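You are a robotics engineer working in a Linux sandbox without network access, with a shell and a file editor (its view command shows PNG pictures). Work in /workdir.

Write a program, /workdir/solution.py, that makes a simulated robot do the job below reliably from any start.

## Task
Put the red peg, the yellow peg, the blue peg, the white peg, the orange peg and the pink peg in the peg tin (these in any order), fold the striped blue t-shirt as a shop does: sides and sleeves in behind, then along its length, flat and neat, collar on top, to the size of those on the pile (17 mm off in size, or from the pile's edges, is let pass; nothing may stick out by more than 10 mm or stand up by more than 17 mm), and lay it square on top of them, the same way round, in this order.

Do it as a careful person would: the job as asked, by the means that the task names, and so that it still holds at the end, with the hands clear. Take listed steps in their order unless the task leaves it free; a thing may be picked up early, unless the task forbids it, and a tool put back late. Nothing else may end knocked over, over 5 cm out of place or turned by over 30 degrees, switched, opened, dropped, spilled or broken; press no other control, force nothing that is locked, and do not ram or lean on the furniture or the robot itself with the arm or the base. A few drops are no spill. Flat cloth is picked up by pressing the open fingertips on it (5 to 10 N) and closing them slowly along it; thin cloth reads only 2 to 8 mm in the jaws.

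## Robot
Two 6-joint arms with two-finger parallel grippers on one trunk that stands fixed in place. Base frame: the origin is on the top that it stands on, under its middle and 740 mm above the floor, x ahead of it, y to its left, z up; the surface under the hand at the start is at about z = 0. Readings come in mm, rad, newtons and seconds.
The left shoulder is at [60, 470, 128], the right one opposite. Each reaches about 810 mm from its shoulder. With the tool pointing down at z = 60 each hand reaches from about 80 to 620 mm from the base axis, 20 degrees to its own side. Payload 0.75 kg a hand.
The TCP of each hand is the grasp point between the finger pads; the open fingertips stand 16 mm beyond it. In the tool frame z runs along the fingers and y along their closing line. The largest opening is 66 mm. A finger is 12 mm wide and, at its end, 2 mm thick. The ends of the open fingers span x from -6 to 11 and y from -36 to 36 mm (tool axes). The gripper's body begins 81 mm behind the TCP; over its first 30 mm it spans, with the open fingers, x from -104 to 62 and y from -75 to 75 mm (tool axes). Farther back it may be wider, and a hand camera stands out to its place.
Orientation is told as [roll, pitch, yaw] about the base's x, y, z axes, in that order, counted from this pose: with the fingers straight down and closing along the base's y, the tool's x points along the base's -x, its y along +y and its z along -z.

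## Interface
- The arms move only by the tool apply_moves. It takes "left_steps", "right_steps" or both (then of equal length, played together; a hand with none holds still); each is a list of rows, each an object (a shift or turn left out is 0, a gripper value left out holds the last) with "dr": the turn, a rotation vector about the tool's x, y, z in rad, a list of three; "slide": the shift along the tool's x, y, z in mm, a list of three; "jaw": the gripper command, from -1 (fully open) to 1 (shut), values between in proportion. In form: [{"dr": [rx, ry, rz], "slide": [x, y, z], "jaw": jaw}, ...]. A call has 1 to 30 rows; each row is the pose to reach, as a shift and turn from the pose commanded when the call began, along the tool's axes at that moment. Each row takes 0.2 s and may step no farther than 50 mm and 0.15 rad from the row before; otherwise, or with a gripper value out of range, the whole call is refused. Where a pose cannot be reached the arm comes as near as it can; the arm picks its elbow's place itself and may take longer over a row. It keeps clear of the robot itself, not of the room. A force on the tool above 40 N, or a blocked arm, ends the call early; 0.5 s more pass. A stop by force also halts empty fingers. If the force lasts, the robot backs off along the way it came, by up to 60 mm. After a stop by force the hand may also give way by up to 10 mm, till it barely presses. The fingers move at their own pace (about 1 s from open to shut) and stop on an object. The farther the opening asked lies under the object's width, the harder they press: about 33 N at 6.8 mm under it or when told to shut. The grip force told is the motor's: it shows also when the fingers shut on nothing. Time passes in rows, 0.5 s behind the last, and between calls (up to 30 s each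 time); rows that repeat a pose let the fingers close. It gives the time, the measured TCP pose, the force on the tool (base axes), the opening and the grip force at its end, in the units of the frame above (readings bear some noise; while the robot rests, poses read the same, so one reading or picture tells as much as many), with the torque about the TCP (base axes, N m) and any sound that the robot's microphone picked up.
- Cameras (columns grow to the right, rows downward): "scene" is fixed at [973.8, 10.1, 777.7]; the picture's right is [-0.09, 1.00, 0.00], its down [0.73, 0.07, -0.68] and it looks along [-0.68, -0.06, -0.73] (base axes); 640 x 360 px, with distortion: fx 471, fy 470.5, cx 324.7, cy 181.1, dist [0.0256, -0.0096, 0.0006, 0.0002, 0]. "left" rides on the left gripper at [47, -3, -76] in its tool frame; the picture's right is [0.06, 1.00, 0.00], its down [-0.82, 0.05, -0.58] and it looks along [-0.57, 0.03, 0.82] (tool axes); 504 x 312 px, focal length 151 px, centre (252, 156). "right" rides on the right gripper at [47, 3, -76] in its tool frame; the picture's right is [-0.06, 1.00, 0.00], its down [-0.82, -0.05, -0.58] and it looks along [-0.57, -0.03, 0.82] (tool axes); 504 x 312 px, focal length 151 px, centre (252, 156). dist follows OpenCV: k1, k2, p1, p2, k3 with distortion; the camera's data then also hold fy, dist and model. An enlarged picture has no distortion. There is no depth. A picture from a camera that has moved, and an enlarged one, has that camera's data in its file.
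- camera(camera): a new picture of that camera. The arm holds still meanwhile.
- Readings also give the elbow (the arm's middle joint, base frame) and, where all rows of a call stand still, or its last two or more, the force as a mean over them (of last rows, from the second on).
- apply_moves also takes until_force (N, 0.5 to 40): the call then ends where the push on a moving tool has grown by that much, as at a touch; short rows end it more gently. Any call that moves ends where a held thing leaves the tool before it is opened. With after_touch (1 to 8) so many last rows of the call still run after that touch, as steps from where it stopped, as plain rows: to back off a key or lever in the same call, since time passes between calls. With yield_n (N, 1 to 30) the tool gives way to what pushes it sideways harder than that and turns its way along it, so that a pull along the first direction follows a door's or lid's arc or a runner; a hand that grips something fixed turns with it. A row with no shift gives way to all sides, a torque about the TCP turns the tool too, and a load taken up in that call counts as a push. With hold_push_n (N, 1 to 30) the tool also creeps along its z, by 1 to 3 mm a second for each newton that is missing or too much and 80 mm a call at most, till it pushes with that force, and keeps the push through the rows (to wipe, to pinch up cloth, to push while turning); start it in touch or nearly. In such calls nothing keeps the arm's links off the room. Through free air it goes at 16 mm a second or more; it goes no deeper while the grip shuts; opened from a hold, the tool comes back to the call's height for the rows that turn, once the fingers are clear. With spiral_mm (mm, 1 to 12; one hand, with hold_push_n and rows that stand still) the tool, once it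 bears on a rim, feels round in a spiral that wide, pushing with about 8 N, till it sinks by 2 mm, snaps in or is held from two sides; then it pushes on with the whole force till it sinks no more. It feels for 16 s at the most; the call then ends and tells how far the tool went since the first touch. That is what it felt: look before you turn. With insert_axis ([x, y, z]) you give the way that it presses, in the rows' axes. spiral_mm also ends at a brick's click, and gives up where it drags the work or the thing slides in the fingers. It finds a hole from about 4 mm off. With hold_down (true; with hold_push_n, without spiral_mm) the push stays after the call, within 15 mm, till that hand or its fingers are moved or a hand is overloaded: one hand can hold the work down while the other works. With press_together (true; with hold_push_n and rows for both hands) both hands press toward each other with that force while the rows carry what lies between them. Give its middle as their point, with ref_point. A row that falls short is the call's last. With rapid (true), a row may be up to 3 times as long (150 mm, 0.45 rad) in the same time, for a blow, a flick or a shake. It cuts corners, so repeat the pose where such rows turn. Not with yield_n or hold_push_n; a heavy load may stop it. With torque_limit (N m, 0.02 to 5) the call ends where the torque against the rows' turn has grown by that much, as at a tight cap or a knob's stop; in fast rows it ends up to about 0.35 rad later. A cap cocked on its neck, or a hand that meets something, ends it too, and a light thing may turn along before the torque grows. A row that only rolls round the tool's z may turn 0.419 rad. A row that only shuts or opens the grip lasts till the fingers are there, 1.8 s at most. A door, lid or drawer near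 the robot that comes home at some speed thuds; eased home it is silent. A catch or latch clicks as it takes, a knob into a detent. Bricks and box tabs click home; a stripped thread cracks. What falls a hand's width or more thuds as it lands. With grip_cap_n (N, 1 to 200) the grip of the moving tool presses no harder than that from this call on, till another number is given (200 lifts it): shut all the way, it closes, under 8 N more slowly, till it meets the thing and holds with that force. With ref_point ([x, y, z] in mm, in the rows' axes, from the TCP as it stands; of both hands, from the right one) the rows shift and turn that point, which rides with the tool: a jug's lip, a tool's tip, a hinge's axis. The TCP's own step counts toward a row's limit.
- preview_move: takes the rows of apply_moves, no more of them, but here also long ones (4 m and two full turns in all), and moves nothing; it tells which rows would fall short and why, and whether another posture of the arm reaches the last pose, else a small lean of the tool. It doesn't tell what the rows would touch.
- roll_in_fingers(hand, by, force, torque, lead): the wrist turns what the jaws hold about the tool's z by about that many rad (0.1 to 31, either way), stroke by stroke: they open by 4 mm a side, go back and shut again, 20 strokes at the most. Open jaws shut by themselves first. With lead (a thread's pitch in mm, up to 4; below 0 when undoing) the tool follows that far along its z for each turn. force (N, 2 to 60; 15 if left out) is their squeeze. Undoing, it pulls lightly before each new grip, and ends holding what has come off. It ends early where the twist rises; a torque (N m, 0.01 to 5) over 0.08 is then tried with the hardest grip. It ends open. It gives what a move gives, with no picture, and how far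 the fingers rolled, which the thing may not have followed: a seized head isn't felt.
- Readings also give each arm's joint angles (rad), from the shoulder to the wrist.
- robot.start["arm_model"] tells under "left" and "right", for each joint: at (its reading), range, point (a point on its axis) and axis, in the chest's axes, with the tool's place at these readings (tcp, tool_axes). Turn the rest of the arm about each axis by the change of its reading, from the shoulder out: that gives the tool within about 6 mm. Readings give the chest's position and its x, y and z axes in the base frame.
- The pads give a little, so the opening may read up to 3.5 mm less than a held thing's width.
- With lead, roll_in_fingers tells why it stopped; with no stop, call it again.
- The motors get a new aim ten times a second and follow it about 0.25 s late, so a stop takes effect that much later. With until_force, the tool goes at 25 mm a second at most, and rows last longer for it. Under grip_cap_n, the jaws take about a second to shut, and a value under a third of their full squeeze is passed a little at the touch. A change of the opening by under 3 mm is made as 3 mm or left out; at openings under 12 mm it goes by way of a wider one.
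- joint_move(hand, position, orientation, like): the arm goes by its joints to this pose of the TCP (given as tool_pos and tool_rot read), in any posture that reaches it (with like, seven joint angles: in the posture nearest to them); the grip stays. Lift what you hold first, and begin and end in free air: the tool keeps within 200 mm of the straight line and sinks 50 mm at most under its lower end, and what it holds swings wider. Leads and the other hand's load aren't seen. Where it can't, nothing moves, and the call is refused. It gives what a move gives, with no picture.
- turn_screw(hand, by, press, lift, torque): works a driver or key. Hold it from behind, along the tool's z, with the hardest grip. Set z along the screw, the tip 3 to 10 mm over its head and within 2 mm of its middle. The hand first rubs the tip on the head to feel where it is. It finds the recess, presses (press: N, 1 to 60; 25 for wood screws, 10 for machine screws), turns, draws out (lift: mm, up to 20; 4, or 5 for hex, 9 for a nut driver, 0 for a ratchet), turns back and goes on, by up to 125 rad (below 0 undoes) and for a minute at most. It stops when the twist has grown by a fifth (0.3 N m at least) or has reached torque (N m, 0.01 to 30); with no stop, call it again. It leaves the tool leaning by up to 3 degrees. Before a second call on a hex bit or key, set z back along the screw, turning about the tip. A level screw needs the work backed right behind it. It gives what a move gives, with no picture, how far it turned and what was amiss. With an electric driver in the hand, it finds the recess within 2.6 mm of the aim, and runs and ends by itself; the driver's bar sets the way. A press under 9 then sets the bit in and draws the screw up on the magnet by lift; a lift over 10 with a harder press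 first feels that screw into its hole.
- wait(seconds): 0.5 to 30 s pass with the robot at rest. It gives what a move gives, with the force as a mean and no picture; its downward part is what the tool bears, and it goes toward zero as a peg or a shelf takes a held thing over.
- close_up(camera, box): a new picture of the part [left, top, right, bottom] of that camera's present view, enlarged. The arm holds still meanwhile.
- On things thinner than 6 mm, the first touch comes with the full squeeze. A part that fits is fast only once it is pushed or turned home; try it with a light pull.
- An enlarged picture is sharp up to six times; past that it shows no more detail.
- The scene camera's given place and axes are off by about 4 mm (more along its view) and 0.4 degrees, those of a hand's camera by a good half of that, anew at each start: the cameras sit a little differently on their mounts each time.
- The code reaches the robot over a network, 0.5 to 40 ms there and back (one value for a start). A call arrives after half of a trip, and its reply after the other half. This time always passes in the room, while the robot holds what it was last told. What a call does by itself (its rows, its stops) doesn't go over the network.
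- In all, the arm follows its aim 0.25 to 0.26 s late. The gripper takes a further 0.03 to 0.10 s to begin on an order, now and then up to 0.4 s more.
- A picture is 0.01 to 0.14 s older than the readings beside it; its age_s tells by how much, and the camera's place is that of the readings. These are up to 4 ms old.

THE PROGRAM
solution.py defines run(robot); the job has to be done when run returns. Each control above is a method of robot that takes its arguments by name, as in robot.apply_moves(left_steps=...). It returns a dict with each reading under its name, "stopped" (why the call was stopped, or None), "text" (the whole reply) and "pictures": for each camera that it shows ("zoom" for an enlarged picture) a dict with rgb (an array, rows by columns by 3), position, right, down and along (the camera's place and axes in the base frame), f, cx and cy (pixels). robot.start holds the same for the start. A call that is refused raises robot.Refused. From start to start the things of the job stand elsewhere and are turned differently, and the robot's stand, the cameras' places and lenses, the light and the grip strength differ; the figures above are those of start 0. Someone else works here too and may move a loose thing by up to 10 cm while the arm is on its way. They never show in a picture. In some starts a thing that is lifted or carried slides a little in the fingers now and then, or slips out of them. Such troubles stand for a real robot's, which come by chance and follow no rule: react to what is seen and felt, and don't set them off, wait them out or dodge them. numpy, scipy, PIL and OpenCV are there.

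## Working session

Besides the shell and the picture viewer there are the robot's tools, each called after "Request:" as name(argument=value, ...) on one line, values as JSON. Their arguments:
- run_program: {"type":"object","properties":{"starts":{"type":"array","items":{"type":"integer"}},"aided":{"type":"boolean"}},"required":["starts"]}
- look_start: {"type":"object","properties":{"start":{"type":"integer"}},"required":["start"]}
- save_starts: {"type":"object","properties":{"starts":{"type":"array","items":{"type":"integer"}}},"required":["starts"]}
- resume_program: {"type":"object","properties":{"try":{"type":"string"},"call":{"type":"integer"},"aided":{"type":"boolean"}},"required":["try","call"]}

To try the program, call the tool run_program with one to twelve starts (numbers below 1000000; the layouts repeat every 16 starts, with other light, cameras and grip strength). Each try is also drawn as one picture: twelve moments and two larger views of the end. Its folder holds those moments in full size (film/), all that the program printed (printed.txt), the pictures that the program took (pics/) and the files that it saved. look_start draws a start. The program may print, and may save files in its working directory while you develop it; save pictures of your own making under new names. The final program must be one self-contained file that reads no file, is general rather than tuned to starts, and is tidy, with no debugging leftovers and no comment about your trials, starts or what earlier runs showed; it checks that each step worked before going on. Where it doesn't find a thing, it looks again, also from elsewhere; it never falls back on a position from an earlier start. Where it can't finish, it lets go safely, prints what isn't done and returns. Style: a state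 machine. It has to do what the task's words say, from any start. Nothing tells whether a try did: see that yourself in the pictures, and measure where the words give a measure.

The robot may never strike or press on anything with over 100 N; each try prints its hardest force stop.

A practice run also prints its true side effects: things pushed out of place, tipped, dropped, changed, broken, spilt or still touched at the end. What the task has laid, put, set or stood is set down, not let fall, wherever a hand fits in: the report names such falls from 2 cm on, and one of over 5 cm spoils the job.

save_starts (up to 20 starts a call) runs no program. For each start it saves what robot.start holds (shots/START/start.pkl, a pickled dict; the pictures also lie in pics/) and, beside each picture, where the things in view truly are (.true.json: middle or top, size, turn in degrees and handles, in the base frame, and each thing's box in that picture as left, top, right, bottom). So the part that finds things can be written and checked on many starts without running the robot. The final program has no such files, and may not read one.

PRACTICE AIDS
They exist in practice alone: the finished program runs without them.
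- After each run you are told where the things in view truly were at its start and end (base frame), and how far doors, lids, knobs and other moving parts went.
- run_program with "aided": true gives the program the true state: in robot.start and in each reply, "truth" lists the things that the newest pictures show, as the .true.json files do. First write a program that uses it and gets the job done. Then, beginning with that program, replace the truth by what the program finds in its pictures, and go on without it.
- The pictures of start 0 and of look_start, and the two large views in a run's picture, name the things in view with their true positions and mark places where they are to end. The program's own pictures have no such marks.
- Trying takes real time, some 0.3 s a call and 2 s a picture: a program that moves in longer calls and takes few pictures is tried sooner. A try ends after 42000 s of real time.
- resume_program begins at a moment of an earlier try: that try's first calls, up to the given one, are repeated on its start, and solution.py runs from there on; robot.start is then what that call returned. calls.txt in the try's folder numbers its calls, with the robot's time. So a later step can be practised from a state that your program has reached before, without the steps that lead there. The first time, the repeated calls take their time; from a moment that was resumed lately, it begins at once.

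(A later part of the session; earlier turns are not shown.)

```bash
cd /workdir/dev; cat parts/10_head.py parts/20_arm.py
```

```text
"""Puts six pegs in their tin, folds a t-shirt and lays it on the pile."""
from collections import namedtuple

import cv2
import numpy as np
from scipy.optimize import least_squares
from scipy.spatial.transform import Rotation

# Lengths are in mm, in the base frame. A hand's pose is that of its fingertips.

UP = np.array([0.0, 0.0, 1.0])
FINGERS_DOWN = np.diag([-1.0, 1.0, -1.0])
SHOULDERS = {"left": np.array([60.0, 470.0, 128.0]), "right": np.array([60.0, -470.0, 128.0])}
UPPER_ARM, FOREARM, HAND, TIP = 305.9, 300.1, 216.0, 16.0
MOST_STRETCH = 584.0
FULL_OPENING = 66.0

Pose = namedtuple("Pose", "p R")
Step = namedtuple("Step", "pose opening press", defaults=(None, 0.0))


class Trouble(Exception):
    """A step of the job did not work."""


def turn(vector):
    return Rotation.from_rotvec(vector).as_matrix()


def turn_between(a, b):
    return Rotation.from_matrix(b @ a.T).as_rotvec()


def heading(degrees):
    return np.array([np.cos(np.radians(degrees)), np.sin(np.radians(degrees)), 0.0])


def bearing(vector):
    return float(np.degrees(np.arctan2(vector[1], vector[0])))


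def wrap(degrees, period=360.0):
    return (degrees + period / 2) % period - period / 2


def at(point, z):
    return np.array([point[0], point[1], z], float)


def attitude(yaw, lean=0.0, toward=None):
    """Fingers down, turned by yaw, then leaning their tips toward a bearing (default: yaw)."""
    axis = np.cross(heading(yaw if toward is None else toward), UP)
    return turn(np.radians(lean) * axis) @ turn(np.radians(yaw) * UP) @ FINGERS_DOWN


def blend(a, b, t):
    return Pose(a.p + t * (b.p - a.p), turn(t * turn_between(a.R, b.R)) @ a.R)


class Frame:
    """A place and a bearing on the table."""

    def __init__(self, origin, yaw):
        self.origin, self.yaw = at(origin, 0.0), float(yaw)
        self.u, self.v = heading(yaw), heading(yaw + 90)

    def point(self, u, v, z=0.0):
        return self.origin + u * self.u + v * self.v + z * UP

    def local(self, points):
        d = np.asarray(points, float)[..., :2] - self.origin[:2]
        return np.stack([d @ self.u[:2], d @ self.v[:2]], -1)

    def moved(self, u=0.0, v=0.0, yaw=0.0):
        return Frame(self.point(u, v), self.yaw + yaw)


# ---------------------------------------------------------------- the arms

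class Arm:
    """One arm's model: the errors of its readings, its sag and its friction."""

    COMPLIANCE = np.array([9.2, 6.5, 8.6, 15.0, 18.0, 50.0]) * 1e-6     # rad per N mm
    FRICTION = np.array([4.0, 11.0, 10.0, 3.0, 3.0, 6.0]) * 1e-3        # rad of lag

    def __init__(self, side):
        self.side, self.shoulder = side, SHOULDERS[side]
        self.offsets, self.shift, self.mount = np.zeros(6), np.zeros(3), np.zeros(6)
        self.lag = np.zeros(6)
        self.trim = np.zeros(6)
        self.aim = self.goal = None

    def skeleton(self, pose):
        """The six joint axes and a point on each, elbow up."""
        wrist = pose.p - HAND * pose.R[:, 2]
        span = wrist - self.shoulder
        length = min(np.linalg.norm(span), UPPER_ARM + FOREARM - 1.0)
        out = heading(bearing(span))
        rise = np.arctan2(span[2], span @ out) + np.arccos(
            (UPPER_ARM ** 2 + length ** 2 - FOREARM ** 2) / (2 * UPPER_ARM * length))
        elbow = self.shoulder + UPPER_ARM * (np.cos(rise) * out + np.sin(rise) * UP)
        across, along = np.cross(UP, out), (wrist - elbow) / np.linalg.norm(wrist - elbow)
        pitch = np.cross(along, pose.R[:, 2])
        pitch /= max(np.linalg.norm(pitch), 1e-6)
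        return (np.array([UP, across, across, along, pitch, pose.R[:, 2]]),
                np.array([self.shoulder, self.shoulder, elbow, wrist, wrist, wrist]))

    def jacobian(self, pose, point=None):
        axes, pivots = self.skeleton(pose)
        return np.hstack([np.cross(axes, (pose.p if point is None else point) - pivots), axes]).T

    def bent(self, pose, angles):
        """The pose after each joint has turned by a further small angle."""
        p, R = pose
        for axis, pivot, angle in list(zip(*self.skeleton(pose), angles))[::-1]:
            step = turn(axis * angle)
            p, R = pivot + step @ (p - pivot), step @ R
        return Pose(p, R)

    def stretch(self, pose):
        return np.linalg.norm(pose.p - HAND * pose.R[:, 2] - self.shoulder)

    def within_reach(self, pose):
        """The pose, with the fingers turned away from the shoulder as far as the reach demands."""
        span = pose.p - self.shoulder
        length = np.linalg.norm(span)
        allowed = np.arccos(np.clip((length ** 2 + HAND ** 2 - MOST_STRETCH ** 2) / (2 * HAND * length), -1, 1))
        excess = np.arccos(np.clip(pose.R[:, 2] @ span / length, -1, 1)) - allowed
        if excess <= 0:
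            return pose
        axis = np.cross(pose.R[:, 2], span)
        return Pose(pose.p, turn(excess * axis / np.linalg.norm(axis)) @ pose.R)

    def truly(self, read):
        p, R = self.bent(read, self.offsets)
        return Pose(p + self.shift, R)

    def as_read(self, true):
        read = true
        for _ in range(3):
            p, R = self.truly(read)
            read = Pose(read.p + true.p - p, true.R @ R.T @ read.R)
        return read

    def camera(self, read, view):
        """A view of this hand's camera, put where the camera truly is."""
        true = self.truly(read)
        back = true.R @ read.R.T
        position = true.p + back @ (view.position - read.p) + true.R @ self.mount[:3]
        return view.placed(position, turn(true.R @ self.mount[3:]) @ back @ view.axes)

    def sag(self, pose):
        axes, pivots = self.skeleton(pose)
        lever = lambda joint, arm: -axes[joint] @ np.cross(arm, UP)
        upper, fore, hand = pivots[2] - pivots[1], pivots[3] - pivots[2], 100 * pose.R[:, 2]
        return 1e-6 * np.array([
            0.0,
            2000 + 42.4 * lever(1, upper) + 23.7 * lever(1, fore) + 45 * lever(1, hand),
            4500 + 7.0 * lever(2, fore) + 62 * lever(2, hand),
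            180 * lever(3, hand), 90 * lever(4, hand), 0.0])

    def advance(self, step):
        """The pose to command so that the fingertips come to this step's pose and press."""
        pose = self.within_reach(step.pose)
        read = self.as_read(pose)
        jacobian = self.jacobian(read)
        way = np.r_[pose.p - self.goal.p, turn_between(self.goal.R, pose.R)]
        rates = np.linalg.solve(jacobian.T @ jacobian + 1e-3 * np.eye(6), jacobian.T @ way)
        self.lag = np.clip(self.lag + rates / 0.006, -1.0, 1.0)
        self.goal = pose
        load = self.COMPLIANCE * (jacobian[:3].T @ (-step.press * UP))
        p, R = self.bent(read, self.FRICTION * self.lag - self.sag(read) + load)
        return Pose(p + self.trim[:3], turn(self.trim[3:]) @ R)


def as_row(origin, pose, opening):
    row = {"slide": (origin.R.T @ (pose.p - origin.p)).tolist(),
           "dr": Rotation.from_matrix(origin.R.T @ pose.R).as_rotvec().tolist()}
    if opening is not None:
        row["jaw"] = float(np.clip(1 - 2 * opening / FULL_OPENING, -1, 1))
    return row


class Rig:
    """Moves the hands through true poses and takes their pictures."""

    def __init__(self, robot):
        self.robot, self.reply = robot, robot.start
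        self.arms = {side: Arm(side) for side in SHOULDERS}
        for side in self.arms:
            self.resync(side)

    def read(self, side):
        R = Rotation.from_euler("xyz", self.reply[side + "_tool_rot"]).as_matrix() @ FINGERS_DOWN
        return Pose(np.array(self.reply[side + "_tool_pos"], float) + TIP * R[:, 2], R)

    def pose(self, side):
        return self.arms[side].truly(self.read(side))

    def goal(self, side):
        return self.arms[side].goal

    def width(self, side):
        return float(self.reply[side + "_gripper_width"])

    def resync(self, side):
        """Works the commanded pose out of the readings, where it is not known."""
        arm, read = self.arms[side], self.read(side)
        axes, pivots = arm.skeleton(read)
        torques = np.cross(axes, pivots[3] - pivots) @ np.array(self.reply[side + "_contact_force"])
        arm.aim = arm.bent(read, -arm.sag(read) - arm.COMPLIANCE * torques)
        arm.goal = arm.truly(read)

    def jump(self, side, pose):
        """Goes by the joints to a pose in free air; the commanded pose is then known exactly."""
        arm = self.arms[side]
        arm.trim[:] = 0.0
        aim = arm.advance(Step(pose))
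        angles = Rotation.from_matrix(aim.R @ FINGERS_DOWN).as_euler("xyz")
        self.reply = self.robot.joint_move(
            hand=side, position=(aim.p - TIP * aim.R[:, 2]).tolist(), orientation=angles.tolist(),
            like=[0.0, 0.0, 0.0, 1.5, 0.0, 1.4, 0.0])
        arm.aim = aim
        if self.reply["stopped"]:
            self.resync(side)
            raise Trouble(f"the {side} arm was stopped: {self.reply['stopped']}")

    def play(self, paths, **options):
        """Plays one list of steps for each hand, all of one length, a step to a row where it fits."""
        tool = lambda aim: Pose(aim.p - TIP * aim.R[:, 2], aim.R)
        arms = [self.arms[side] for side in paths]
        rows = [[(tool(arm.aim), None) for arm in arms]]
        for steps in zip(*paths.values()):
            before = [pose for pose, _ in rows[-1]]
            for arm, step in zip(arms, steps):
                arm.aim = arm.advance(step)
            count = int(max(max(np.linalg.norm(tool(arm.aim).p - pose.p) / 48,
                                np.linalg.norm(turn_between(pose.R, arm.aim.R)) / 0.14)
                            for arm, pose in zip(arms, before))) + 1
            rows += [[(blend(pose, tool(arm.aim), (i + 1) / count), step.opening)
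                      for arm, pose, step in zip(arms, before, steps)] for i in range(count)]
        for first in range(0, len(rows) - 1, 30):
            origins, *batch = rows[first:first + 31]
            steps = {side + "_steps": [as_row(origins[i][0], *row[i]) for row in batch]
                     for i, side in enumerate(paths)}
            self.reply = self.robot.apply_moves(**steps, **options)
            if self.reply["stopped"]:
                for side in paths:
                    self.resync(side)
                raise Trouble(f"a move was stopped: {self.reply['stopped']}")
        if any(np.linalg.norm(self.pose(side).p - self.goal(side).p) > 35 + 5 * steps[-1].press
               for side, steps in paths.items()):
            for side in paths:
                self.resync(side)
            raise Trouble("a hand fell short of its goal: " + self.reply["text"][:600])

    def line(self, routes, pace=30.0):
        """Steps along straight legs between each hand's waypoints, the hands keeping time."""
        last = {side: self.goal(side) for side in routes}
        paths = {side: [] for side in routes}
        for leg in zip(*routes.values()):
            ends = {side: end if isinstance(end, Step) else Step(end) for side, end in zip(routes, leg)}
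            count = max(max(np.linalg.norm(end.pose.p - last[side].p) / pace,
                            np.linalg.norm(turn_between(last[side].R, end.pose.R)) / 0.11)
                        for side, end in ends.items())
            count = max(1, int(np.ceil(count)))
            for side, end in ends.items():
                paths[side] += [end._replace(pose=blend(last[side], end.pose, (i + 1) / count))
                                for i in range(count)]
                last[side] = end.pose
        return paths

    def go(self, routes, pace=30.0, **options):
        self.play(self.line(routes, pace), **options)

    def picture(self, camera, box=None):
        """A new picture, or an enlarged part of one, from where the camera truly is."""
        if box is None:
            view = View(self.robot.camera(camera=camera)["pictures"][camera])
        else:
            view = View(self.robot.close_up(camera=camera, box=[int(b) for b in box])["pictures"]["zoom"])
        return view

    def look(self, side):
        self.reply = self.robot.wait(seconds=0.5)
        return self.arms[side].camera(self.read(side), self.picture(side))
```

```bash
cd /workdir/dev; cat parts/30_view.py parts/40_shirt.py
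```

```text
# ---------------------------------------------------------------- pictures

class View:
    """A picture, its camera and the part of it that the fingers leave free."""

    free = None

    def __init__(self, picture, free=None):
        self.picture, self.free = picture, free
        self.rgb = np.ascontiguousarray(picture["rgb"])
        self.position = np.array(picture["position"], float)
        self.axes = np.stack([picture["right"], picture["down"], picture["along"]], 1).astype(float)
        self.focal = np.array([picture["f"], picture.get("fy", picture["f"])], float)
        self.centre = np.array([picture["cx"], picture["cy"]], float) - 0.5
        self.dist = picture.get("dist")

    def placed(self, position, axes):
        view = View(self.picture, self.free)
        view.position, view.axes = position, axes
        return view

    def project(self, points):
        local = (np.asarray(points, float) - self.position) @ self.axes
        depth = np.maximum(local[..., 2], 1e-3)
        x, y = np.clip(local[..., 0] / depth, -3, 3), np.clip(local[..., 1] / depth, -3, 3)
        if self.dist is not None:
            k1, k2, p1, p2, k3 = self.dist[:5]
            r2 = np.minimum(x * x + y * y, 2.0)
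            gain = 1 + r2 * (k1 + r2 * (k2 + r2 * k3))
            x, y = (x * gain + 2 * p1 * x * y + p2 * (r2 + 2 * x * x),
                    y * gain + 2 * p2 * x * y + p1 * (r2 + 2 * y * y))
        pixels = np.stack([x, y], -1) * self.focal + self.centre
        return np.where(local[..., 2:] > 5, pixels, -99.0)

    def sample(self, image, points, free=None):
        """An image's values at these points in space, and where they are seen."""
        pixels = self.project(points).astype(np.float32)
        free = np.ones(image.shape[:2], np.float32) if free is None else free
        warp = lambda source: cv2.remap(source, pixels[..., 0], pixels[..., 1], cv2.INTER_LINEAR)
        return warp(image), warp(free) > 0.99


def past_fingers():
    """The part of a hand's picture that the open fingers leave free."""
    free = np.ones((312, 504), np.float32)
    finger = np.array([[206, 116], [207, 145], [160, 312], [0, 312], [0, 147], [70, 140], [130, 139]])
    cv2.fillPoly(free, [finger], 0.0)
    cv2.fillPoly(free, [np.c_[504 - finger[:, 0], finger[:, 1]]], 0.0)
    return cv2.erode(free, np.ones((7, 7), np.uint8))


PAST_FINGERS = past_fingers()


def blue_and_wood(rgb):
    """How far each pixel is blue cloth, and how far wood; white is neither."""
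    rgb = rgb.astype(np.float32)
    chroma = (rgb[..., 2] - rgb[..., 0]) / (rgb.sum(2) + 30)
    return np.dstack([np.clip((chroma - 0.02) / 0.14, 0, 1), np.clip((-chroma - 0.05) / 0.05, 0, 1)])


class Sheet:
    """A grid of points on a level plane: rows go along a frame's u, columns along its v."""

    def __init__(self, frame, u_range, v_range, step, z):
        self.frame, self.step, self.corner = frame, step, np.array([u_range[0], v_range[0]], float)
        self.u, self.v = np.meshgrid(np.arange(*u_range, step), np.arange(*v_range, step), indexing="ij")
        self.points = frame.origin + self.u[..., None] * frame.u + self.v[..., None] * frame.v + z * UP

    def draw(self, outline):
        """The share of each cell that a polygon, given in the frame, covers."""
        fine = np.zeros((4 * self.u.shape[0], 4 * self.u.shape[1]), np.uint8)
        cells = ((np.asarray(outline, float) - self.corner) / self.step * 4 + 1.5)[:, ::-1]
        cv2.fillPoly(fine, [np.round(cells * 16).astype(np.int32)], 255, shift=4)
        return cv2.resize(fine, self.u.shape[::-1], interpolation=cv2.INTER_AREA).astype(np.float32) / 255


def register(view, free, sheet, pattern, usable):
    """The camera pose from which a picture fits a pattern on the table, and how sure that is."""
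    image, start = blue_and_wood(view.rgb), view
    for blur in (24, 24, 18, 18, 12, 12, 12, 6, 6, 6, 3, 3, 3, 2, 2, 2):
        seen, known = view.sample(image, sheet.points, free)
        rays = sheet.points - view.position
        distance = np.linalg.norm(rays, axis=2)
        steepness = -rays[..., 2] / distance
        known = (known & usable & (steepness > 0.3)).astype(np.float32)
        smooth = lambda a: cv2.GaussianBlur(a, (0, 0), blur / sheet.step)
        cover = smooth(known)[..., None] + 1e-6
        a, b = smooth(seen * known[..., None]) / cover, smooth(pattern * known[..., None]) / cover
        du, dv = np.gradient((a + b) / (2 * sheet.step), axis=(0, 1))
        used = (known > 0) & (cover[..., 0] > 0.7) & ((du ** 2 + dv ** 2).sum(2) > 1e-6)
        if used.sum() < 300:
            return None
        ray = rays[used]
        slope = du[used][..., None] * sheet.frame.u + dv[used][..., None] * sheet.frame.v
        slope[..., 2] = -np.einsum("nck,nk->nc", slope, ray) / ray[:, 2:]
        jacobian = np.concatenate([slope, np.cross(ray[:, None], slope)], 2).reshape(-1, 6)
        misfit = (a - b)[used]
        weight = (steepness[used] * 250 / np.maximum(distance[used], 200))[:, None] ** 2
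        weight = (weight / (1 + (misfit / 0.25) ** 2)).ravel()
        information = jacobian.T @ (jacobian * weight[:, None])
        prior = np.diag([15.0 ** -2] * 3 + [0.08 ** -2] * 3) * 0.04 * (blur / sheet.step) ** 2
        moved = np.r_[view.position - start.position, turn_between(start.axes, view.axes)]
        change = np.linalg.solve(information + prior, jacobian.T @ (misfit.ravel() * weight) - prior @ moved)
        view = view.placed(view.position + change[:3], turn(change[3:]) @ view.axes)
    return view, information, float(np.sqrt(np.mean(misfit ** 2)))


# ---------------------------------------------------------------- the open shirt

# The shirt's frame: the origin is in the middle of the hem, u runs from the collar to the hem.
HALF_OUTLINE = np.array([[0, 166.5], [-260, 167.5], [-261.5, 170], [-249, 204], [-337, 259], [-341, 259.5],
                         [-346, 255], [-403, 157], [-436, 71], [-441, 64], [-450, 54.5], [-441, 39],
                         [-436.5, 20], [-435, 0]])
OUTLINE = np.vstack([HALF_OUTLINE, HALF_OUTLINE[-2::-1] * [1, -1]])
STRIPES, STRIPE_WIDTH, STRIPE_REACH = -141.5 - 28.1 * np.arange(7), 14.7, 131.5
CLOTH_TOP = 2.5


def shirt_pattern(frame, step=2.0):
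    """A sheet round the open shirt, what blue_and_wood gives on it, and the part worth comparing."""
    sheet = Sheet(frame, (-490, 40), (-300, 300), step, CLOTH_TOP)
    cloth = sheet.draw(OUTLINE)
    half = np.array([[-1, -1], [-1, 1], [1, 1], [1, -1]]) * [STRIPE_WIDTH / 2, STRIPE_REACH]
    white = sum(sheet.draw(half + [u, 0]) for u in STRIPES)
    near = cv2.dilate(cloth, np.ones((int(50 / step),) * 2, np.uint8)) > 0.5
    return sheet, np.dstack([cloth - white, 1 - cloth]), near


def find_open_shirt(view, free=None):
    """The frame of the open shirt in a picture and how well it fits (0 to 1), by trying all turns."""
    table = Sheet(Frame((0, 0), 0), (-200, 1000), (-700, 1000), 5.0, CLOTH_TOP)
    image, known = view.sample(blue_and_wood(view.rgb), table.points, free)
    image = (image[..., 0] - image[..., 1]) * known

    def match(yaw):
        sheet = Sheet(Frame((0, 0), 0), (-360, 360), (-360, 360), table.step, 0)
        spin = turn(np.radians(yaw) * UP)[:2, :2].T
        cloth = sheet.draw((OUTLINE + [225, 0]) @ spin)
        half = np.array([[-1, -1], [-1, 1], [1, 1], [1, -1]]) * [STRIPE_WIDTH / 2, STRIPE_REACH]
        white = sum(sheet.draw((half + [u + 225, 0]) @ spin) for u in STRIPES)
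        rim = cv2.dilate(cloth, np.ones((13, 13), np.uint8)) - cloth
        mask = cloth - 1.5 * white - rim
        _, score, _, (column, row) = cv2.minMaxLoc(cv2.matchTemplate(image, mask, cv2.TM_CCORR))
        middle = table.corner - sheet.corner + table.step * np.array([row, column])
        return score / (cloth - white + rim).sum(), yaw, tuple(middle)

    yaw = max(match(yaw) for yaw in np.arange(-180.0, 180.0, 6.0))[1]
    score, yaw, middle = max(match(yaw + d) for d in np.arange(-4.0, 4.1, 1.0))
    return Frame(middle, yaw).moved(225), score


def frame_seen_from(frame, view, fitted):
    """Where a frame lies if a camera stands as in view, given that it fits the frame from fitted."""
    points = []
    for point in (frame.point(-225 + u, v, CLOTH_TOP) for u in (-150, 150) for v in (-120, 120)):
        ray = view.axes @ fitted.axes.T @ (point - fitted.position)
        points.append(view.position + ray * (CLOTH_TOP - view.position[2]) / ray[2])
    along = points[2] + points[3] - points[0] - points[1]
    across = points[1] + points[3] - points[0] - points[2]
    return Frame(np.mean(points, 0), bearing(along + np.cross(across, UP))).moved(225)


Sighting = namedtuple("Sighting", "side read told fitted information")


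def calibrate(rig, sightings, shirt):
    """Fits both arms' errors and the shirt's place to the sightings; gives the shirt and the misfits."""
    spread = np.r_[np.tile(np.r_[np.radians([1.2, 0.6, 0.9, 3.0, 1.6, 1.6]), [2.5] * 3,
                                 [2.0] * 3, np.radians([0.3] * 3)], 2), 7.0, 7.0, np.radians(0.6)]
    floor = np.diag([0.7 ** 2] * 3 + [np.radians(0.12) ** 2] * 3)
    middle, x = shirt.point(-225, 0), np.zeros(len(spread))
    for _ in range(5):
        normal, gradient, misfits = np.diag(spread ** -2), -x / spread ** 2, []
        spin = turn(x[32] * UP)
        for s in sightings:
            arm, block = rig.arms[s.side], 15 * list(rig.arms).index(s.side)
            position = middle + spin @ (s.fitted.position - middle) + at(x[30:], 0)
            expected = arm.camera(s.read, s.told)
            error = np.r_[position - expected.position, turn_between(expected.axes, spin @ s.fitted.axes)]
            jacobian = np.zeros((6, len(x)))
            jacobian[:, block:block + 6] = arm.jacobian(s.read, s.told.position)
            jacobian[:3, block + 6:block + 9] = np.eye(3)
            jacobian[:3, block + 9:block + 12] = jacobian[3:, block + 12:block + 15] = s.read.R
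            jacobian[:2, 30:32] = -np.eye(2)
            jacobian[:, 32] = -np.r_[np.cross(UP, position - middle), UP]
            weight = np.linalg.inv(floor + 4.0 * np.linalg.inv(s.information))
            misfits.append(float(error @ weight @ error))
            weight /= 1 + misfits[-1] / 60
            normal += jacobian.T @ weight @ jacobian
            gradient += jacobian.T @ weight @ error
        x += np.linalg.solve(normal, gradient)
        for arm, values in zip(rig.arms.values(), (x[:15].copy(), x[15:30].copy())):
            arm.offsets, arm.shift, arm.mount = values[:6], values[6:9], values[9:]
    return Frame(middle[:2] + x[30:32], shirt.yaw + np.degrees(x[32])).moved(225), misfits
```

```bash
cd /workdir/dev; cat parts/45_things.py parts/50_survey.py parts/60_strip.py
```

```text
# ---------------------------------------------------------------- pegs, tin and pile

def tints(view):
    """Each pixel's lightness, redness and blueness, as logs of ratios to those of the table."""
    logs = np.log(view.rgb.astype(np.float32) + 8)
    image = np.dstack([logs.max(2), logs[..., 0] - logs[..., 1], logs[..., 2] - logs[..., 1]])
    light, red, blue = np.moveaxis(image, 2, 0)
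    wood = (light > 4.7) & (red > -0.02) & (red < 0.4) & (blue < -0.15) & (blue > -0.7)
    if wood.sum() < 200:
        raise Trouble("a picture shows none of the table")
    return image - np.median(image[wood], 0)


COLOURS = {
    "red": lambda light, red, blue: (red > 0.55) & (blue > -0.3 * red + 0.1),
    "yellow": lambda light, red, blue: (blue < -0.22) & (red < 0.1) & (red > -0.2) & (light > -0.9),
    "blue": lambda light, red, blue: (blue > 0.6) & (red < -0.3) & (light > -1.3),
    "white": lambda light, red, blue: (blue > 0.17) & (blue < 0.5) & (red < -0.05) & (light > -0.4),
    "orange": lambda light, red, blue: (red > 0.2) & (blue < -0.15) & (light > -0.9),
    "pink": lambda light, red, blue: (red > 0.05) & (red < 0.5) & (blue > 0.22) & (light > -0.9),
    "green": lambda light, red, blue: (red < -0.23) & (blue < 0.12) & (light > -2.0),
    "cream": lambda light, red, blue: (blue > 0.13) & (blue < 0.45) & (red < -0.04) & (light > -0.55),
    "wood": lambda light, red, blue: (abs(red) < 0.13) & (abs(blue) < 0.16),
    "dark": lambda light, red, blue: light < -1.1,
}
PEGS = ("red", "yellow", "blue", "white", "orange", "pink")


def prism(quarter, heights):
    return np.array([[su * u, sv * v, z] for u, v in quarter for su in (-1, 1) for sv in (-1, 1) for z in heights], float)


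# A peg's and the tin's u runs along their length; the pile's from the collar to the fold.
PEG = prism([(40, 7)], (1, 17))
TIN = prism([(85, 55), (82, 62), (75, 65)], (1, 50))
PILE = np.array([[u, side * v, 33.0] for side in (-1, 1)
                 for u, v in ((-110, 50), (-94, 86), (-86, 91), (0, 90), (95, 86), (107, 80), (110, 68))])
PILE_LENGTH, PILE_WIDTH, PILE_TOP = 229.0, 189.0, 42.0


class Plan:
    """What a view shows on a sheet, sorted by colour."""

    def __init__(self, view, sheet):
        image, known = view.sample(tints(view), sheet.points, view.free)
        self.view, self.sheet, self.known = view, sheet, known
        self.tints = np.moveaxis(image, 2, 0)

    def where(self, colour):
        return COLOURS[colour](*self.tints) & self.known

    def disc(self, width):
        return cv2.getStructuringElement(cv2.MORPH_ELLIPSE, (int(width / self.sheet.step) | 1,) * 2)

    def grown(self, mask, by):
        return cv2.dilate(mask.astype(np.uint8), self.disc(2 * by + 1)) > 0

    def blobs(self, mask, least, most, bridge, speck):
        """The mask's patches with an area in these bounds, gaps bridged and specks dropped."""
        mask = cv2.morphologyEx(mask.astype(np.uint8), cv2.MORPH_CLOSE, self.disc(bridge))
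        _, labels, stats, _ = cv2.connectedComponentsWithStats(cv2.morphologyEx(mask, cv2.MORPH_OPEN, self.disc(speck)))
        areas = stats[:, cv2.CC_STAT_AREA] * self.sheet.step ** 2
        return [labels == i for i in np.flatnonzero((areas > least) & (areas < most)) if i > 0]

    def fit(self, blob, solid, yaws, hidden):
        """The misfit and the frame of the solid whose silhouette bounds a blob best."""
        eye, level = self.view.position, self.sheet.points[0, 0, 2]
        rim = blob & self.grown(~blob, self.sheet.step)
        points = self.sheet.points[rim]
        ways = np.array([heading(angle) for angle in range(0, 360, 10)])
        seen = ~self.grown(hidden, 3.0)[rim][np.argmax(points @ ways.T, 0)]
        if seen.sum() < 14:
            return np.inf, None
        ways = ways[seen]
        reach = (points @ ways.T).max(0) + self.sheet.step / 2

        def misfits(x):
            rays = at(x, 0) + solid @ turn(np.radians(x[2]) * UP).T - eye
            return ((eye + rays * (level - eye[2]) / rays[:, 2:]) @ ways.T).max(0) - reach

        best = min((least_squares(misfits, [*points.mean(0)[:2], yaw], loss="cauchy", f_scale=3.0, max_nfev=25)
                    for yaw in yaws), key=lambda result: result.cost)
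        return float(np.mean(np.abs(best.fun))), Frame(best.x, best.x[2])


def around(point, reach, step, z):
    return Sheet(Frame(point, 0), (-reach, reach), (-reach, reach), step, z)


def find_peg(plan, colour, shirt):
    """The frame of the peg of this colour on the table, or None."""
    cloth = plan.grown(plan.sheet.draw(plan.sheet.frame.local([shirt.point(*p) for p in OUTLINE])) > 0, 6.0)
    hidden = ~plan.known | (cloth & (colour in ("blue", "white")))
    found = [(6.0, None)]
    for blob in plan.blobs(plan.where(colour) & ~hidden, 350, 5000, 9.0, 4.0):
        ring = plan.grown(blob, 22.0) & ~plan.grown(blob, 6.0) & plan.known & ~cloth
        if ring.sum() == 0 or plan.where("wood")[ring].mean() > 0.3:
            found.append(plan.fit(blob, PEG, (0, 45, 90, 135), hidden))
    return min(found, key=lambda fit: fit[0])[1]


def find_tin(plan):
    green = plan.where("green")
    hidden = ~plan.known | (plan.where("dark") & ~plan.grown(green, 1.0))
    blobs = plan.blobs(green, 1500, 70000, 9.0, 9.0)
    if not blobs:
        return None
    largest = max(blobs, key=np.sum)
    whole = sum(blob for blob in blobs if (plan.grown(blob, 40.0) & largest).any()) > 0
    misfit, tin = plan.fit(whole, TIN, (0, 45, 90, 135), hidden)
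    return tin if misfit < 6.0 else None


def find_pile(plan):
    hidden = ~plan.known | plan.where("dark")
    fits = [plan.fit(blob, PILE, range(0, 360, 45), hidden) for blob in plan.blobs(plan.where("cream"), 15000, 50000, 7.0, 19.0)]
    return min(fits + [(5.0, None)], key=lambda fit: fit[0])[1]


# ---------------------------------------------------------------- finding the bearings

PARKED = {"left": Pose(np.array([300.0, 560.0, 230.0]), attitude(0)),
          "right": Pose(np.array([300.0, -500.0, 230.0]), attitude(0))}
LENS = np.array([47.0, 0.0, -92.0])      # a hand's camera, from its fingertips


def viewpoint(arm, target, height, yaw, lean=0.0):
    """The pose that shows a target in the free part of the hand's picture, from this far above it."""
    R = attitude(yaw, lean)
    for _ in range(8):
        gaze = R @ [-0.16, 0.0, 1.0]
        pose = Pose(target + gaze * height / gaze[2] - R @ LENS, R)
        R = blend(pose, arm.within_reach(pose), 0.5).R
    return pose


def sight_shirt(rig, side, shirt):
    """Takes pictures of the open shirt from several poses of one hand and registers them."""
    arm, pattern, sightings = rig.arms[side], shirt_pattern(shirt), []
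    near = 40.0 if side == "left" else -80.0
    for u, v, z, spin, lean in ((-240, near, 200, 0, 0), (-290, near, 150, 75, 0), (-180, near, 130, 30, 25),
                                (-160, near, 170, -40, 0), (-250, near, 130, -90, 0), (-300, near, 110, -30, 20)):
        target = shirt.point(u, v)
        toward = bearing(target - arm.shoulder)
        for angle in np.arange(lean, 50.0, 3.0):
            R = attitude(toward + spin, angle, toward)
            gaze = R @ [-0.2, 0.0, 1.0]
            pose = Pose(target + gaze * z / gaze[2], R)
            if arm.stretch(pose) < MOST_STRETCH - 10:
                break
        try:
            rig.jump(side, pose)
        except rig.robot.Refused:
            continue
        told = rig.picture(side)
        fit = register(told, PAST_FINGERS, *pattern)
        if fit is not None and fit[2] < 0.3:
            sightings.append(Sighting(side, rig.read(side), told, fit[0], fit[1]))
    return sightings


# ---------------------------------------------------------------- the folded shirt

def overhead(views, sheet, classify):
    """What the views show on a sheet, each point from the camera most nearly above it."""
    best, steepest = None, np.zeros(sheet.u.shape)
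    for view in views:
        seen, known = view.sample(classify(view.rgb), sheet.points, PAST_FINGERS)
        rays = view.position - sheet.points
        steepness = known * rays[..., 2] / np.linalg.norm(rays, axis=2)
        best = seen if best is None else np.where((steepness > steepest)[..., None], seen, best)
        steepest = np.maximum(steepness, steepest)
    return best, steepest > 0


def largest_blob(mask):
    count, labels, stats, _ = cv2.connectedComponentsWithStats(mask.astype(np.uint8))
    if count < 2:
        raise Trouble("the shirt is not where it was laid")
    contours, _ = cv2.findContours((labels == 1 + np.argmax(stats[1:, 4])).astype(np.uint8),
                                   cv2.RETR_EXTERNAL, cv2.CHAIN_APPROX_NONE)
    return cv2.fillPoly(np.zeros(mask.shape, np.uint8), contours, 1) > 0


def extents(blob, values):
    """The least and the greatest value in each row of a blob."""
    return np.where(blob, values, np.inf).min(1), np.where(blob, values, -np.inf).max(1)


Strip = namedtuple("Strip", "frame length width right left")


def measure_strip(views, frame):
    """The shirt with its sides folded in: its frame, its size and the run of its two edges."""
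    for _ in range(2):
        sheet = Sheet(frame, (-490, 35), (-160, 160), 1.0, 9.0)
        seen, known = overhead(views, sheet, blue_and_wood)
        blob = largest_blob(known & (seen[..., 1] < 0.5))
        u = sheet.u[:, 0]
        right, left = extents(blob, sheet.v)
        rows = (u > -385) & (u < -40) & blob.any(1)
        if rows.sum() < 200:
            raise Trouble("the shirt does not lie at full length")
        slope, middle = np.polyfit(u[rows], (left[rows] + right[rows]) / 2, 1)
        neck, hem = (np.median(ends[np.abs(sheet.v[0] - middle - slope * end) < 25])
                     for ends, end in zip(extents(blob.T, sheet.u.T), (-435, 0)))
        shift = (neck + 435 + hem) / 2
        frame = frame.moved(shift, middle + slope * shift, np.degrees(np.arctan(slope)))
    rows = (u > -385) & (u < -8)
    return Strip(frame, hem - neck, float(np.median((left - right)[rows])), right[rows], left[rows])
```

```bash
cd /workdir/dev; cat harness.py build.py dry.py
```

```text
import os,pickle,time,re,sys
sys.path.insert(0,'/workdir/dev')
from core import *
np.set_printoptions(precision=1,suppress=True,linewidth=200)
T0=time.time()
def number(): return int(re.search(r'start(\d+)',os.getcwd()).group(1))
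def log(*a):
    with open('log.txt','a') as f: print(*a,file=f)
def state(rig,tag,sides=('left','right')):
    for s in sides:
        p=rig.pose(s);g=rig.goal(s)
        log(f"{tag} t={rig.reply['clock']} rt={time.time()-T0:.0f} {s[0]} p={p.p} e={p.p-g.p} er={np.degrees(turn_between(g.R,p.R))} F={np.array(rig.reply[s+'_contact_force'])} w={rig.width(s)}")
def snap(rig,c=(340,100,60),half=380,tag=''):
    v=View(rig.cam); uv=v.project(np.array(c,float)); d=(np.array(c)-v.position)@v.axes[:,2]
    w=min(half*v.focal[0]/d,320);h=w*9/16
    u=np.clip(uv[0],w,640-w); vv=np.clip(uv[1],h,360-h)
    r=rig.robot.close_up(camera='scene',box=[int(u-w),int(vv-h),int(u+w),int(vv+h)])
    truth(r,tag)
def truth(r,tag=''):
    for t in r.get('truth') or []:
        if 'striped' in t['name']: log('  T',tag,'top',t['top_z'],'open',t['lies_open'],'own',np.array(t['own_corners']).astype(int).tolist(),'neck',t['neck'],{k:v for k,v in t.items() if k not in('name','box','centre','top_z','lies_open','own_corners','neck','corners')} or '')
def setup(robot):
    rig=Rig(robot); rig.cam=robot.start['pictures']['scene']; fn=f'/workdir/dev/cache/{number()%16}.pkl'
    if os.path.exists(fn):
        (o,y),vals=pickle.load(open(fn,'rb')); shirt=Frame(o,y)
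        for a,v in zip(rig.arms.values(),vals): a.offsets,a.shift,a.mount=v
    else:
        park(rig); v=rig.picture('scene'); f,sc=find_open_shirt(v); f=frame_seen_from(f,v,register(v,None,*shirt_pattern(f))[0]); S=[]
        for s in rig.arms:
            S+=sight_shirt(rig,s,f); rig.jump(s,PARKED[s])
        shirt,m=calibrate(rig,S,f); log('cal',len(S),np.array(m),shirt.origin,shirt.yaw)
        pickle.dump(((shirt.origin,shirt.yaw),[(a.offsets,a.shift,a.mount) for a in rig.arms.values()]),open(fn,'wb'))
    for a in rig.arms.values(): log('  ',np.degrees(a.offsets),a.shift,a.mount[:3])
    for s in rig.arms: rig.arms[s].goal=rig.pose(s)
    return rig,shirt
def keep(rig,name,extra=None):
    pickle.dump((rig.arms,rig.cam,extra),open(name+'.pkl','wb')); log('keep',name,'t',rig.reply['clock'])
def restore(robot,fn):
    rig=Rig(robot); rig.arms,rig.cam,extra=pickle.load(open(fn,'rb')); return rig,extra
def raised(pose,dz): return Pose(pose.p+dz*UP,pose.R)
def travel(rig,s,p):
    try: rig.jump(s,p)
    except rig.robot.Refused as e:
        log('jump refused',s,str(e)[:100]); rig.go({s:[p]},pace=45)
def pinch(rig,poses,opening=66,press=7,rows=8,shot=False,wiggle=1.0,jump=True):
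    if jump:
        for s,p in poses.items(): travel(rig,s,raised(p,70))
    else: rig.go({s:[Step(raised(p,70),opening)] for s,p in poses.items()},pace=45)
    rig.go({s:[Step(raised(p,12),opening),Step(raised(p,12),opening)] for s,p in poses.items()},pace=20); state(rig,'over',poses)
    for s,p in poses.items():
        e=p.p+12*UP-rig.pose(s).p; rig.arms[s].trim[:2]+=0.8*e[:2]
    rig.play({s:[Step(raised(p,5)),Step(p),Step(p,None,press/2),Step(p,None,press),Step(p,None,press)] for s,p in poses.items()}); state(rig,'press',poses)
    if shot:
        for s in poses: rig.picture(s)
    rig.play({s:[Step(p,o,press+wiggle*(i%2-0.5)) for i,o in enumerate(np.linspace(opening,0,rows+1)[1:])]+[Step(p,None,press/2)] for s,p in poses.items()}); state(rig,'shut',poses)
    if shot:
        for s in poses: rig.picture(s)
def release(rig,sides,opening=66,dz=80):
    rig.play({s:[Step(rig.goal(s),opening)] for s in sides})
    rig.go({s:[raised(rig.goal(s),dz)] for s in sides},pace=20)
def park(rig):
    for s in rig.arms: travel(rig,s,PARKED[s])
def pinch_pose(arm,point,yaw,least=-50):
    best=None
    for dy in np.arange(-45,46,3.):
        for lean in np.arange(least,51,2.):
            cost=(dy/12)**2+(lean/35)**2
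            if best and cost>=best[0]: continue
            pose=Pose(point,attitude(yaw+dy,lean))
            if arm.stretch(pose)<=MOST_STRETCH: best=(cost,pose,yaw+dy,lean)
    log('  pinch pose',arm.side,point,np.array(best[2:])); return best[1]
def views(rig,poses,name=None):
    rig.go({s:[p,p] for s,p in poses.items()},pace=45)
    out=[]
    for s in poses:
        told=rig.picture(s); out.append(rig.arms[s].camera(rig.read(s),told))
    if name: pickle.dump(out,open(name+'.views','wb'))
    return out
import traceback
def guarded(f):
    def run(robot):
        try: f(robot)
        except Exception as e:
            log(traceback.format_exc()); print('EXC',repr(e)[:200])
    return run
def alltruth(rig,tag=''):
    r=rig.robot.camera(camera='scene')
    for t in r['truth']:
        if 'folded' in t['name']: log('  P',tag,t['name'],t['centre'],t['yaw'])
    truth(r,tag)
def things(rig,*cams):
    out={}
    for c in cams:
        for t in rig.robot.camera(camera=c)['truth']: out[t['name']]=t
    return out
def shot(rig,side,pose,name):
    travel(rig,side,pose); r=rig.robot.camera(camera=side); v=rig.arms[side].camera(rig.read(side),View(r['pictures'][side]))
    pickle.dump((v,r.get('truth')),open(name+'.shot','wb')); return v,{t['name']:t for t in r.get('truth') or []}
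import glob,sys
src=''.join(open(f).read() for f in sorted(glob.glob('/workdir/dev/parts/*.py')))
open('/workdir/dev/core.py','w').write(src)
if len(sys.argv)>1:
    extra=''.join('\n\n'+open('/workdir/dev/'+f).read() for f in sys.argv[1:] if f!='final')
    open('/workdir/solution.py','w').write(src+extra)
"""dry.py start [start...] : runs solution.py against a kinematic stand-in to catch crashes and reach trouble"""
import sys,os,pickle,runpy,tempfile,json,numpy as np,copy
from scipy.spatial.transform import Rotation as Ro
sys.path.insert(0,'/workdir/dev'); import core
FD=np.diag([-1.,1,-1]); SH={'left':np.array([60,470,128.]),'right':np.array([60,-470,128.])}
class Fake:
    class Refused(Exception): pass
    def __init__(s,n):
        s.start=pickle.load(open(f'/workdir/shots/{n%16}/start.pkl','rb')); s.t=0; s.calls=0; s.pics=0
        s.P={h:(np.array(s.start[h+'_tool_pos'],float),Ro.from_euler('xyz',s.start[h+'_tool_rot']).as_matrix()@FD) for h in SH}; s.w={h:66. for h in SH}
        import glob
        tj=json.load(open(glob.glob(f'/workdir/shots/{n%16}/pics/*scene.true.json')[0])); s.truth=tj if isinstance(tj,list) else next(v for v in tj.values() if isinstance(v,list))
        s.start['truth']=s.truth
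    def rep(s):
        s.calls+=1; r={'stopped':None,'text':'','clock':round(s.t,1),'pictures':{},'truth':s.truth}
        for h,(p,R) in s.P.items():
            A=core.Arm(h); q=core.Pose(p+16*R[:,2],R); p,R=A.bent(q,A.sag(q)); p=p-16*R[:,2]
            r[h+'_tool_pos']=p.tolist(); r[h+'_tool_rot']=Ro.from_matrix(R@FD).as_euler('xyz').tolist(); r[h+'_contact_force']=[0,0,0]; r[h+'_gripper_width']=max(s.w[h],4.5); r[h+'_gripper_force']=0
        return r
    def chk(s,h,p,R):
        w=p-200*R[:,2]; d=np.linalg.norm(w-SH[h])
        if d>600: print('  REACH',s.calls,h,p.round(),round(d))
        low=min((p+R@[x,y,-81])[2] for x in(-104,62) for y in(-75,75))
        if low<0: print('  BODY LOW',s.calls,h,p.round(),round(low))
    def apply_moves(s,left_steps=None,right_steps=None,**k):
        n=0
        for h,st in(('left',left_steps),('right',right_steps)):
            if not st: continue
            assert 1<=len(st)<=30; n=len(st); p0,R0=s.P[h]; lp,lR=p0,R0
            for r in st:
                p=p0+R0@np.array(r.get('slide',[0,0,0])); R=R0@Ro.from_rotvec(r.get('dr',[0,0,0])).as_matrix()
                assert np.linalg.norm(p-lp)<=50 and Ro.from_matrix(R@lR.T).magnitude()<=.15
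                s.chk(h,p,R); lp,lR=p,R
                if 'jaw' in r: s.w[h]=33*(1-r['jaw'])
            s.P[h]=(lp,lR)
        s.t+=.2*n+.5; return s.rep()
    def joint_move(s,hand,position,orientation,like=None):
        s.P[hand]=(np.array(position),Ro.from_euler('xyz',orientation).as_matrix()@FD); s.chk(hand,*s.P[hand]); s.t+=2; return s.rep()
    def wait(s,seconds): s.t+=seconds; return s.rep()
    def camera(s,camera): r=s.rep(); s.pics+=1; r['pictures']={camera:s.start['pictures'][camera]}; return r
    def close_up(s,camera,box): r=s.rep(); s.pics+=1; r['pictures']={'zoom':s.start['pictures'][camera]}; return r
for n in map(int,sys.argv[1:]):
    d=tempfile.mkdtemp(suffix=f'_start{n}'); os.chdir(d); f=Fake(n)
    runpy.run_path('/workdir/solution.py')['run'](f); print(n,'ok',f.calls,'calls',round(f.t),'s',f.pics,'pics',d)
```

```bash
cd /workdir; N=$(grep -n "def guarded" runs/011_start12/solution.py | cut -d: -f1); tail -n +$N runs/011_start12/solution.py | head -220
```

```text
tail: invalid number of lines: ‘+’
```

```bash
cd /workdir; N=$(grep -n "def guarded" solution.py | cut -d: -f1); tail -n +$((N+15)) solution.py | head -220; cat dev/t1.py dev/data.py
```

```text
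@guarded
def run(robot):
    rig,shirt=setup(robot); A=rig.arms; n=number()
    T={t['name']:t for t in robot.start['truth']}; oc=np.array(T['striped blue t-shirt']['own_corners'],float)
    off=at(shirt.origin-(oc[0]+oc[1])/2,0); log('offset',off); pickle.dump((shirt,off,rig.arms),open('shirt.pkl','wb'))
    park(rig); v=View(rig.cam)
    q=v.project(np.array([[x,y,0] for x in(110,690) for y in(-450,20)],float)); box=np.r_[np.maximum(q.min(0),0),np.minimum(q.max(0),(640,360))]
    r=robot.close_up(camera='scene',box=[int(b) for b in box]); pickle.dump((View(r['pictures']['zoom']),r['truth']),open('zoom.shot','wb'))
    for i,t in enumerate(t for t in r['truth'] if t['name']=='peg'):
        c=t['centre']+off; yaw=wrap(t['yaw']-50,180)+50
        for lean in range(0,50,2):
            R=attitude(yaw,lean)
            if A['right'].stretch(Pose(c,R))<MOST_STRETCH: break
        shot(rig,'right',Pose(c-75*R[:,2],R),f'hover{i}')
        if i in(1,3):
            z=robot.close_up(camera='right',box=[172,20,332,130]); pickle.dump((A['right'].camera(rig.read('right'),View(z['pictures']['zoom'])),z['truth']),open(f'hz{i}.shot','wb'))
    t=T['peg tin']; shot(rig,'right',viewpoint(A['right'],t['centre']+off,290,wrap(t['yaw']-90,180)),'tin')
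    shot(rig,'right',Pose(at(t['centre']+off,130),attitude(wrap(t['yaw']-90,180))),'tin1')
    travel(rig,'right',PARKED['right']); S={}
    S.update(shot(rig,'left',viewpoint(A['left'],np.array((400,570,40.)),400,-90),'find0')[1])
    def frame(t): return Frame(t['centre']+off,wrap(t['yaw']-90,180))
    def see(f,name,yaw=-90):
        S=shot(rig,'left',viewpoint(A['left'],f.point(0,0,40),340,f.yaw+yaw),name)[1]
        c,r=S['folded cream t-shirt'],S.get('folded red t-shirt'); log(name,'cream',c['centre'],c['yaw'],'red',r and (r['centre'],r['yaw']),'err',f.local(frame(c).origin),round(wrap(frame(c).yaw-f.yaw,180),1)); return frame(c)
    home=frame(S['folded cream t-shirt']); see(home,'home')
    du,dy=((25,0),(0,-30),(-20,0),(-35,25))[n%4]; du-=170*np.tan(np.radians(dy/2))*(n%4==1)
    away=home.moved(du,170,dy); push(rig,home,away,90,48); now=see(away,'away'); push(rig,now,home,-90,0); now=see(home,'back')
    g=now.moved(-35); push(rig,now,g,180,0); now=see(g,'in'); g=now.moved(35); push(rig,now,g,0,20); see(g,'out')
from data import *
import time
np.set_printoptions(precision=1,suppress=True,linewidth=200)
def err(f,t,off,per=180,dy=0): return np.r_[(f.origin-t['centre']-off)[:2],wrap(f.yaw-t['yaw']-dy,per)] if f else np.full(3,np.nan)
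def rep(n,E):
    E=np.array(E); ok=~np.isnan(E[:,0]); print(n,len(E),'missing',(~ok).sum(),'mean',E[ok].mean(0),'sd',E[ok].std(0),'max',abs(E[ok]).max(0))
E=[];t0=time.time()
for n,v,T,off,shirt,r in shots('hover?'):
    v.free=PAST_FINGERS; t=[t for t in pickle.load(open(r+'/zoom.shot','rb'))[1] if t['name']=='peg'][int(n[-1])]
    e=err(find_peg(Plan(v,around(t['centre']+off,130,1.0,9)),PEGS[int(n[-1])],shirt),t,off); E.append(e)
    if not abs(e).max()<6: print(n,e)
rep('hover',E); print(time.time()-t0)
for pat,nm,fn,z,per,dy in (('tin','peg tin',find_tin,30,180,0),('tin1','peg tin',find_tin,30,180,0),('pegs2','peg tin',find_tin,30,180,0),('find0','folded cream t-shirt',find_pile,33,360,-90),('home','folded cream t-shirt',find_pile,33,360,-90),('back','folded cream t-shirt',find_pile,33,360,-90)):
    E=[];t0=time.time()
    for n,v,T,off,shirt,r in shots(pat):
        v.free=PAST_FINGERS; t=[q for q in T if q['name']==nm][0]
        e=err(fn(Plan(v,around(t['centre']+off,260,2.0,z))),t,off,per,dy); E.append(e)
        if not abs(e).max()<7: print(n,e)
    rep(pat,E); print(time.time()-t0)
import glob,pickle,numpy as np
from core import *
def shots(name):
    for r in sorted(glob.glob('/workdir/runs/01[23]_*')):
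        shirt,off,arms=pickle.load(open(r+'/shirt.pkl','rb'))
        for f in sorted(glob.glob(f'{r}/{name}.shot')):
            v,T=pickle.load(open(f,'rb')); yield r.split('start')[1]+':'+f.split('/')[-1][:-5],v,T,off,shirt,r
```

```bash
cd /workdir; N=$(grep -n "^def run" runs/011_start12/solution.py | cut -d: -f1); tail -n +$((N-40)) runs/011_start12/solution.py | head -220
```

```text
    P={s:pinch_pose(A[s],shirt.point(u,vg,3),shirt.yaw) for s,u in U.items()}
    travel(rig,'left',Pose(np.array([450.,200,200]),attitude(0)))
    pinch(rig,dict(right=P['right'],left=P['left']),op,rows=5)
    R={'right':attitude(0),'left':attitude(0,44)}; T={'right':-2,'left':2}
    def go(*w,pace=30,f=W): rig.go({s:[Pose(f.point(U[s]+T[s],v,z),R[s]) for v,z in w] for s in U},pace=pace)
    rig.go({s:[raised(P[s],10),Pose(shirt.point(U[s]+T[s],vg+10,110),P[s].R)] for s in U})
    end=-73; vr=end+zr+5; top=362
    if kind=='a': go((-95,280),(-115,top),(-115,top),(-115,top)); w=[(-105,338),(-60,320),(-20,285),(vr,zr)]
    if kind=='b': go((-95,280),(-115,top)); w=[(vr,zr)]
    if kind=='c': go((-95,280),(-105,top),(-105,top)); w=[(-95,338),(-60,320),(vr+30,zr-35),(vr-5,zr)]
    go(*w,pace=22); state(rig,'turn')
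    go((end+72,75),(end+18,22),(end,12),pace=22); state(rig,'laid')
    rig.play({s:[Step(rig.goal(s),op)] for s in U})
    if sweep: go((end-22,14),pace=12)
    go((end-(22 if sweep else 0),90))
def slide(rig,a,b,z,press=6,name=''):
    L='left'; P=lambda f,z:Pose(f.point(0,0,z),attitude(f.yaw))
    rig.go({L:[Step(P(a,z+70),66)]},pace=45); rig.go({L:[P(a,z+12),P(a,z+12)]},pace=25)
    rig.arms[L].trim[:2]+=0.8*(P(a,z).p-rig.pose(L).p)[:2]
    rig.play({L:[Step(P(a,z),None,p) for p in (0,press/2,press,press)]}); state(rig,'on',[L])
    rig.go({L:[Step(P(b,z),None,press)]*2},pace=22); state(rig,'slid',[L])
    rig.go({L:[P(b,z+6),P(b,z+70)]},pace=25); rig.arms[L].trim[:]=0
def half(rig,strip,pile,op,drag,sweep,u=-203):
    A=rig.arms; g=strip.width/2-22; V={'right':-g,'left':g}; f=strip.frame
    Rf=lambda f:{'right':attitude(f.yaw+84,48),'left':attitude(f.yaw-90,26)}
    P={s:Pose(f.point(u,V[s],6),Rf(f)[s]) for s in V}
    pinch(rig,P,op,rows=5,jump=False)
    def go(f,*w,pace=25): rig.go({s:[Pose(f.point(a,V[s]*(1+2/g),z),Rf(f)[s]) for a,z in w] for s in V},pace=pace)
    go(f,(u,20),(u-20,130),(u-40,240),pace=30)
    e=95; s0=e-190-drag
    go(pile,(s0-15,42+235),(s0-15,42+235),pace=30); state(rig,'top'); snap(rig,pile.point(-100,0,150),300)
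    go(pile,(s0+15,42+200),(e-105-drag*.15,42+115),(e-25,42+38),(e,42+24),pace=20); state(rig,'laid'); snap(rig,pile.point(0,0,60),250)
    rig.play({s:[Step(rig.goal(s),op)] for s in V})
    if sweep: go(pile,(e+25,42+27),pace=12)
    go(pile,(e+(25 if sweep else 0),42+100))
def inspect(rig,pile,name):
    A=rig.arms
    v=views(rig,{'left':viewpoint(A['left'],pile.point(0,0,60),320,pile.yaw-45),'right':Pose(np.array([330.,-100,200]),attitude(60,20))},name)
    snap(rig,pile.point(0,0,50),200); alltruth(rig,name)
@guarded
def run(robot):
    rig,shirt=setup(robot); k=number()//16; A=rig.arms; home=Frame((354,550),16)
    kind,zs,op,drag,hs=[('a',1,50,45,1),('b',1,50,10,1),('c',1,50,85,1),('a',0,40,45,0),('b',0,40,85,1),('c',0,50,45,0)][k]
    zlay(rig,shirt,kind,zs)
    vs=views(rig,{'left':viewpoint(A['left'],W.point(-220,30,9),290,-90,18),'right':viewpoint(A['right'],W.point(-220,-30,9),290,90,18)},'strip'); snap(rig)
    strip=measure_strip(vs,W) if not os.getcwd().startswith('/tmp/tmp') else Strip(W,435,182,np.zeros(400),np.zeros(400))
    log('strip',strip.frame.origin,round(strip.frame.yaw,1),strip.length,strip.width,strip.right[::40],strip.left[::40]); keep(rig,'b',strip)
    views(rig,{'left':viewpoint(A['left'],home.point(0,0,40),330,0)},'home')
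    near=Frame((285,strip.frame.point(-220,strip.width/2+122)[1]),0)
    slide(rig,home,near,36)
    views(rig,{'left':viewpoint(A['left'],near.point(0,0,40),330,-45)},'near'); alltruth(rig,'near'); keep(rig,'c',(strip,near))
    half(rig,strip,near,op,drag,hs); inspect(rig,near,'packet'); keep(rig,'d',near)
    if k in (0,1,2): slide(rig,near,home,48,5+k); inspect(rig,home,'back')
```

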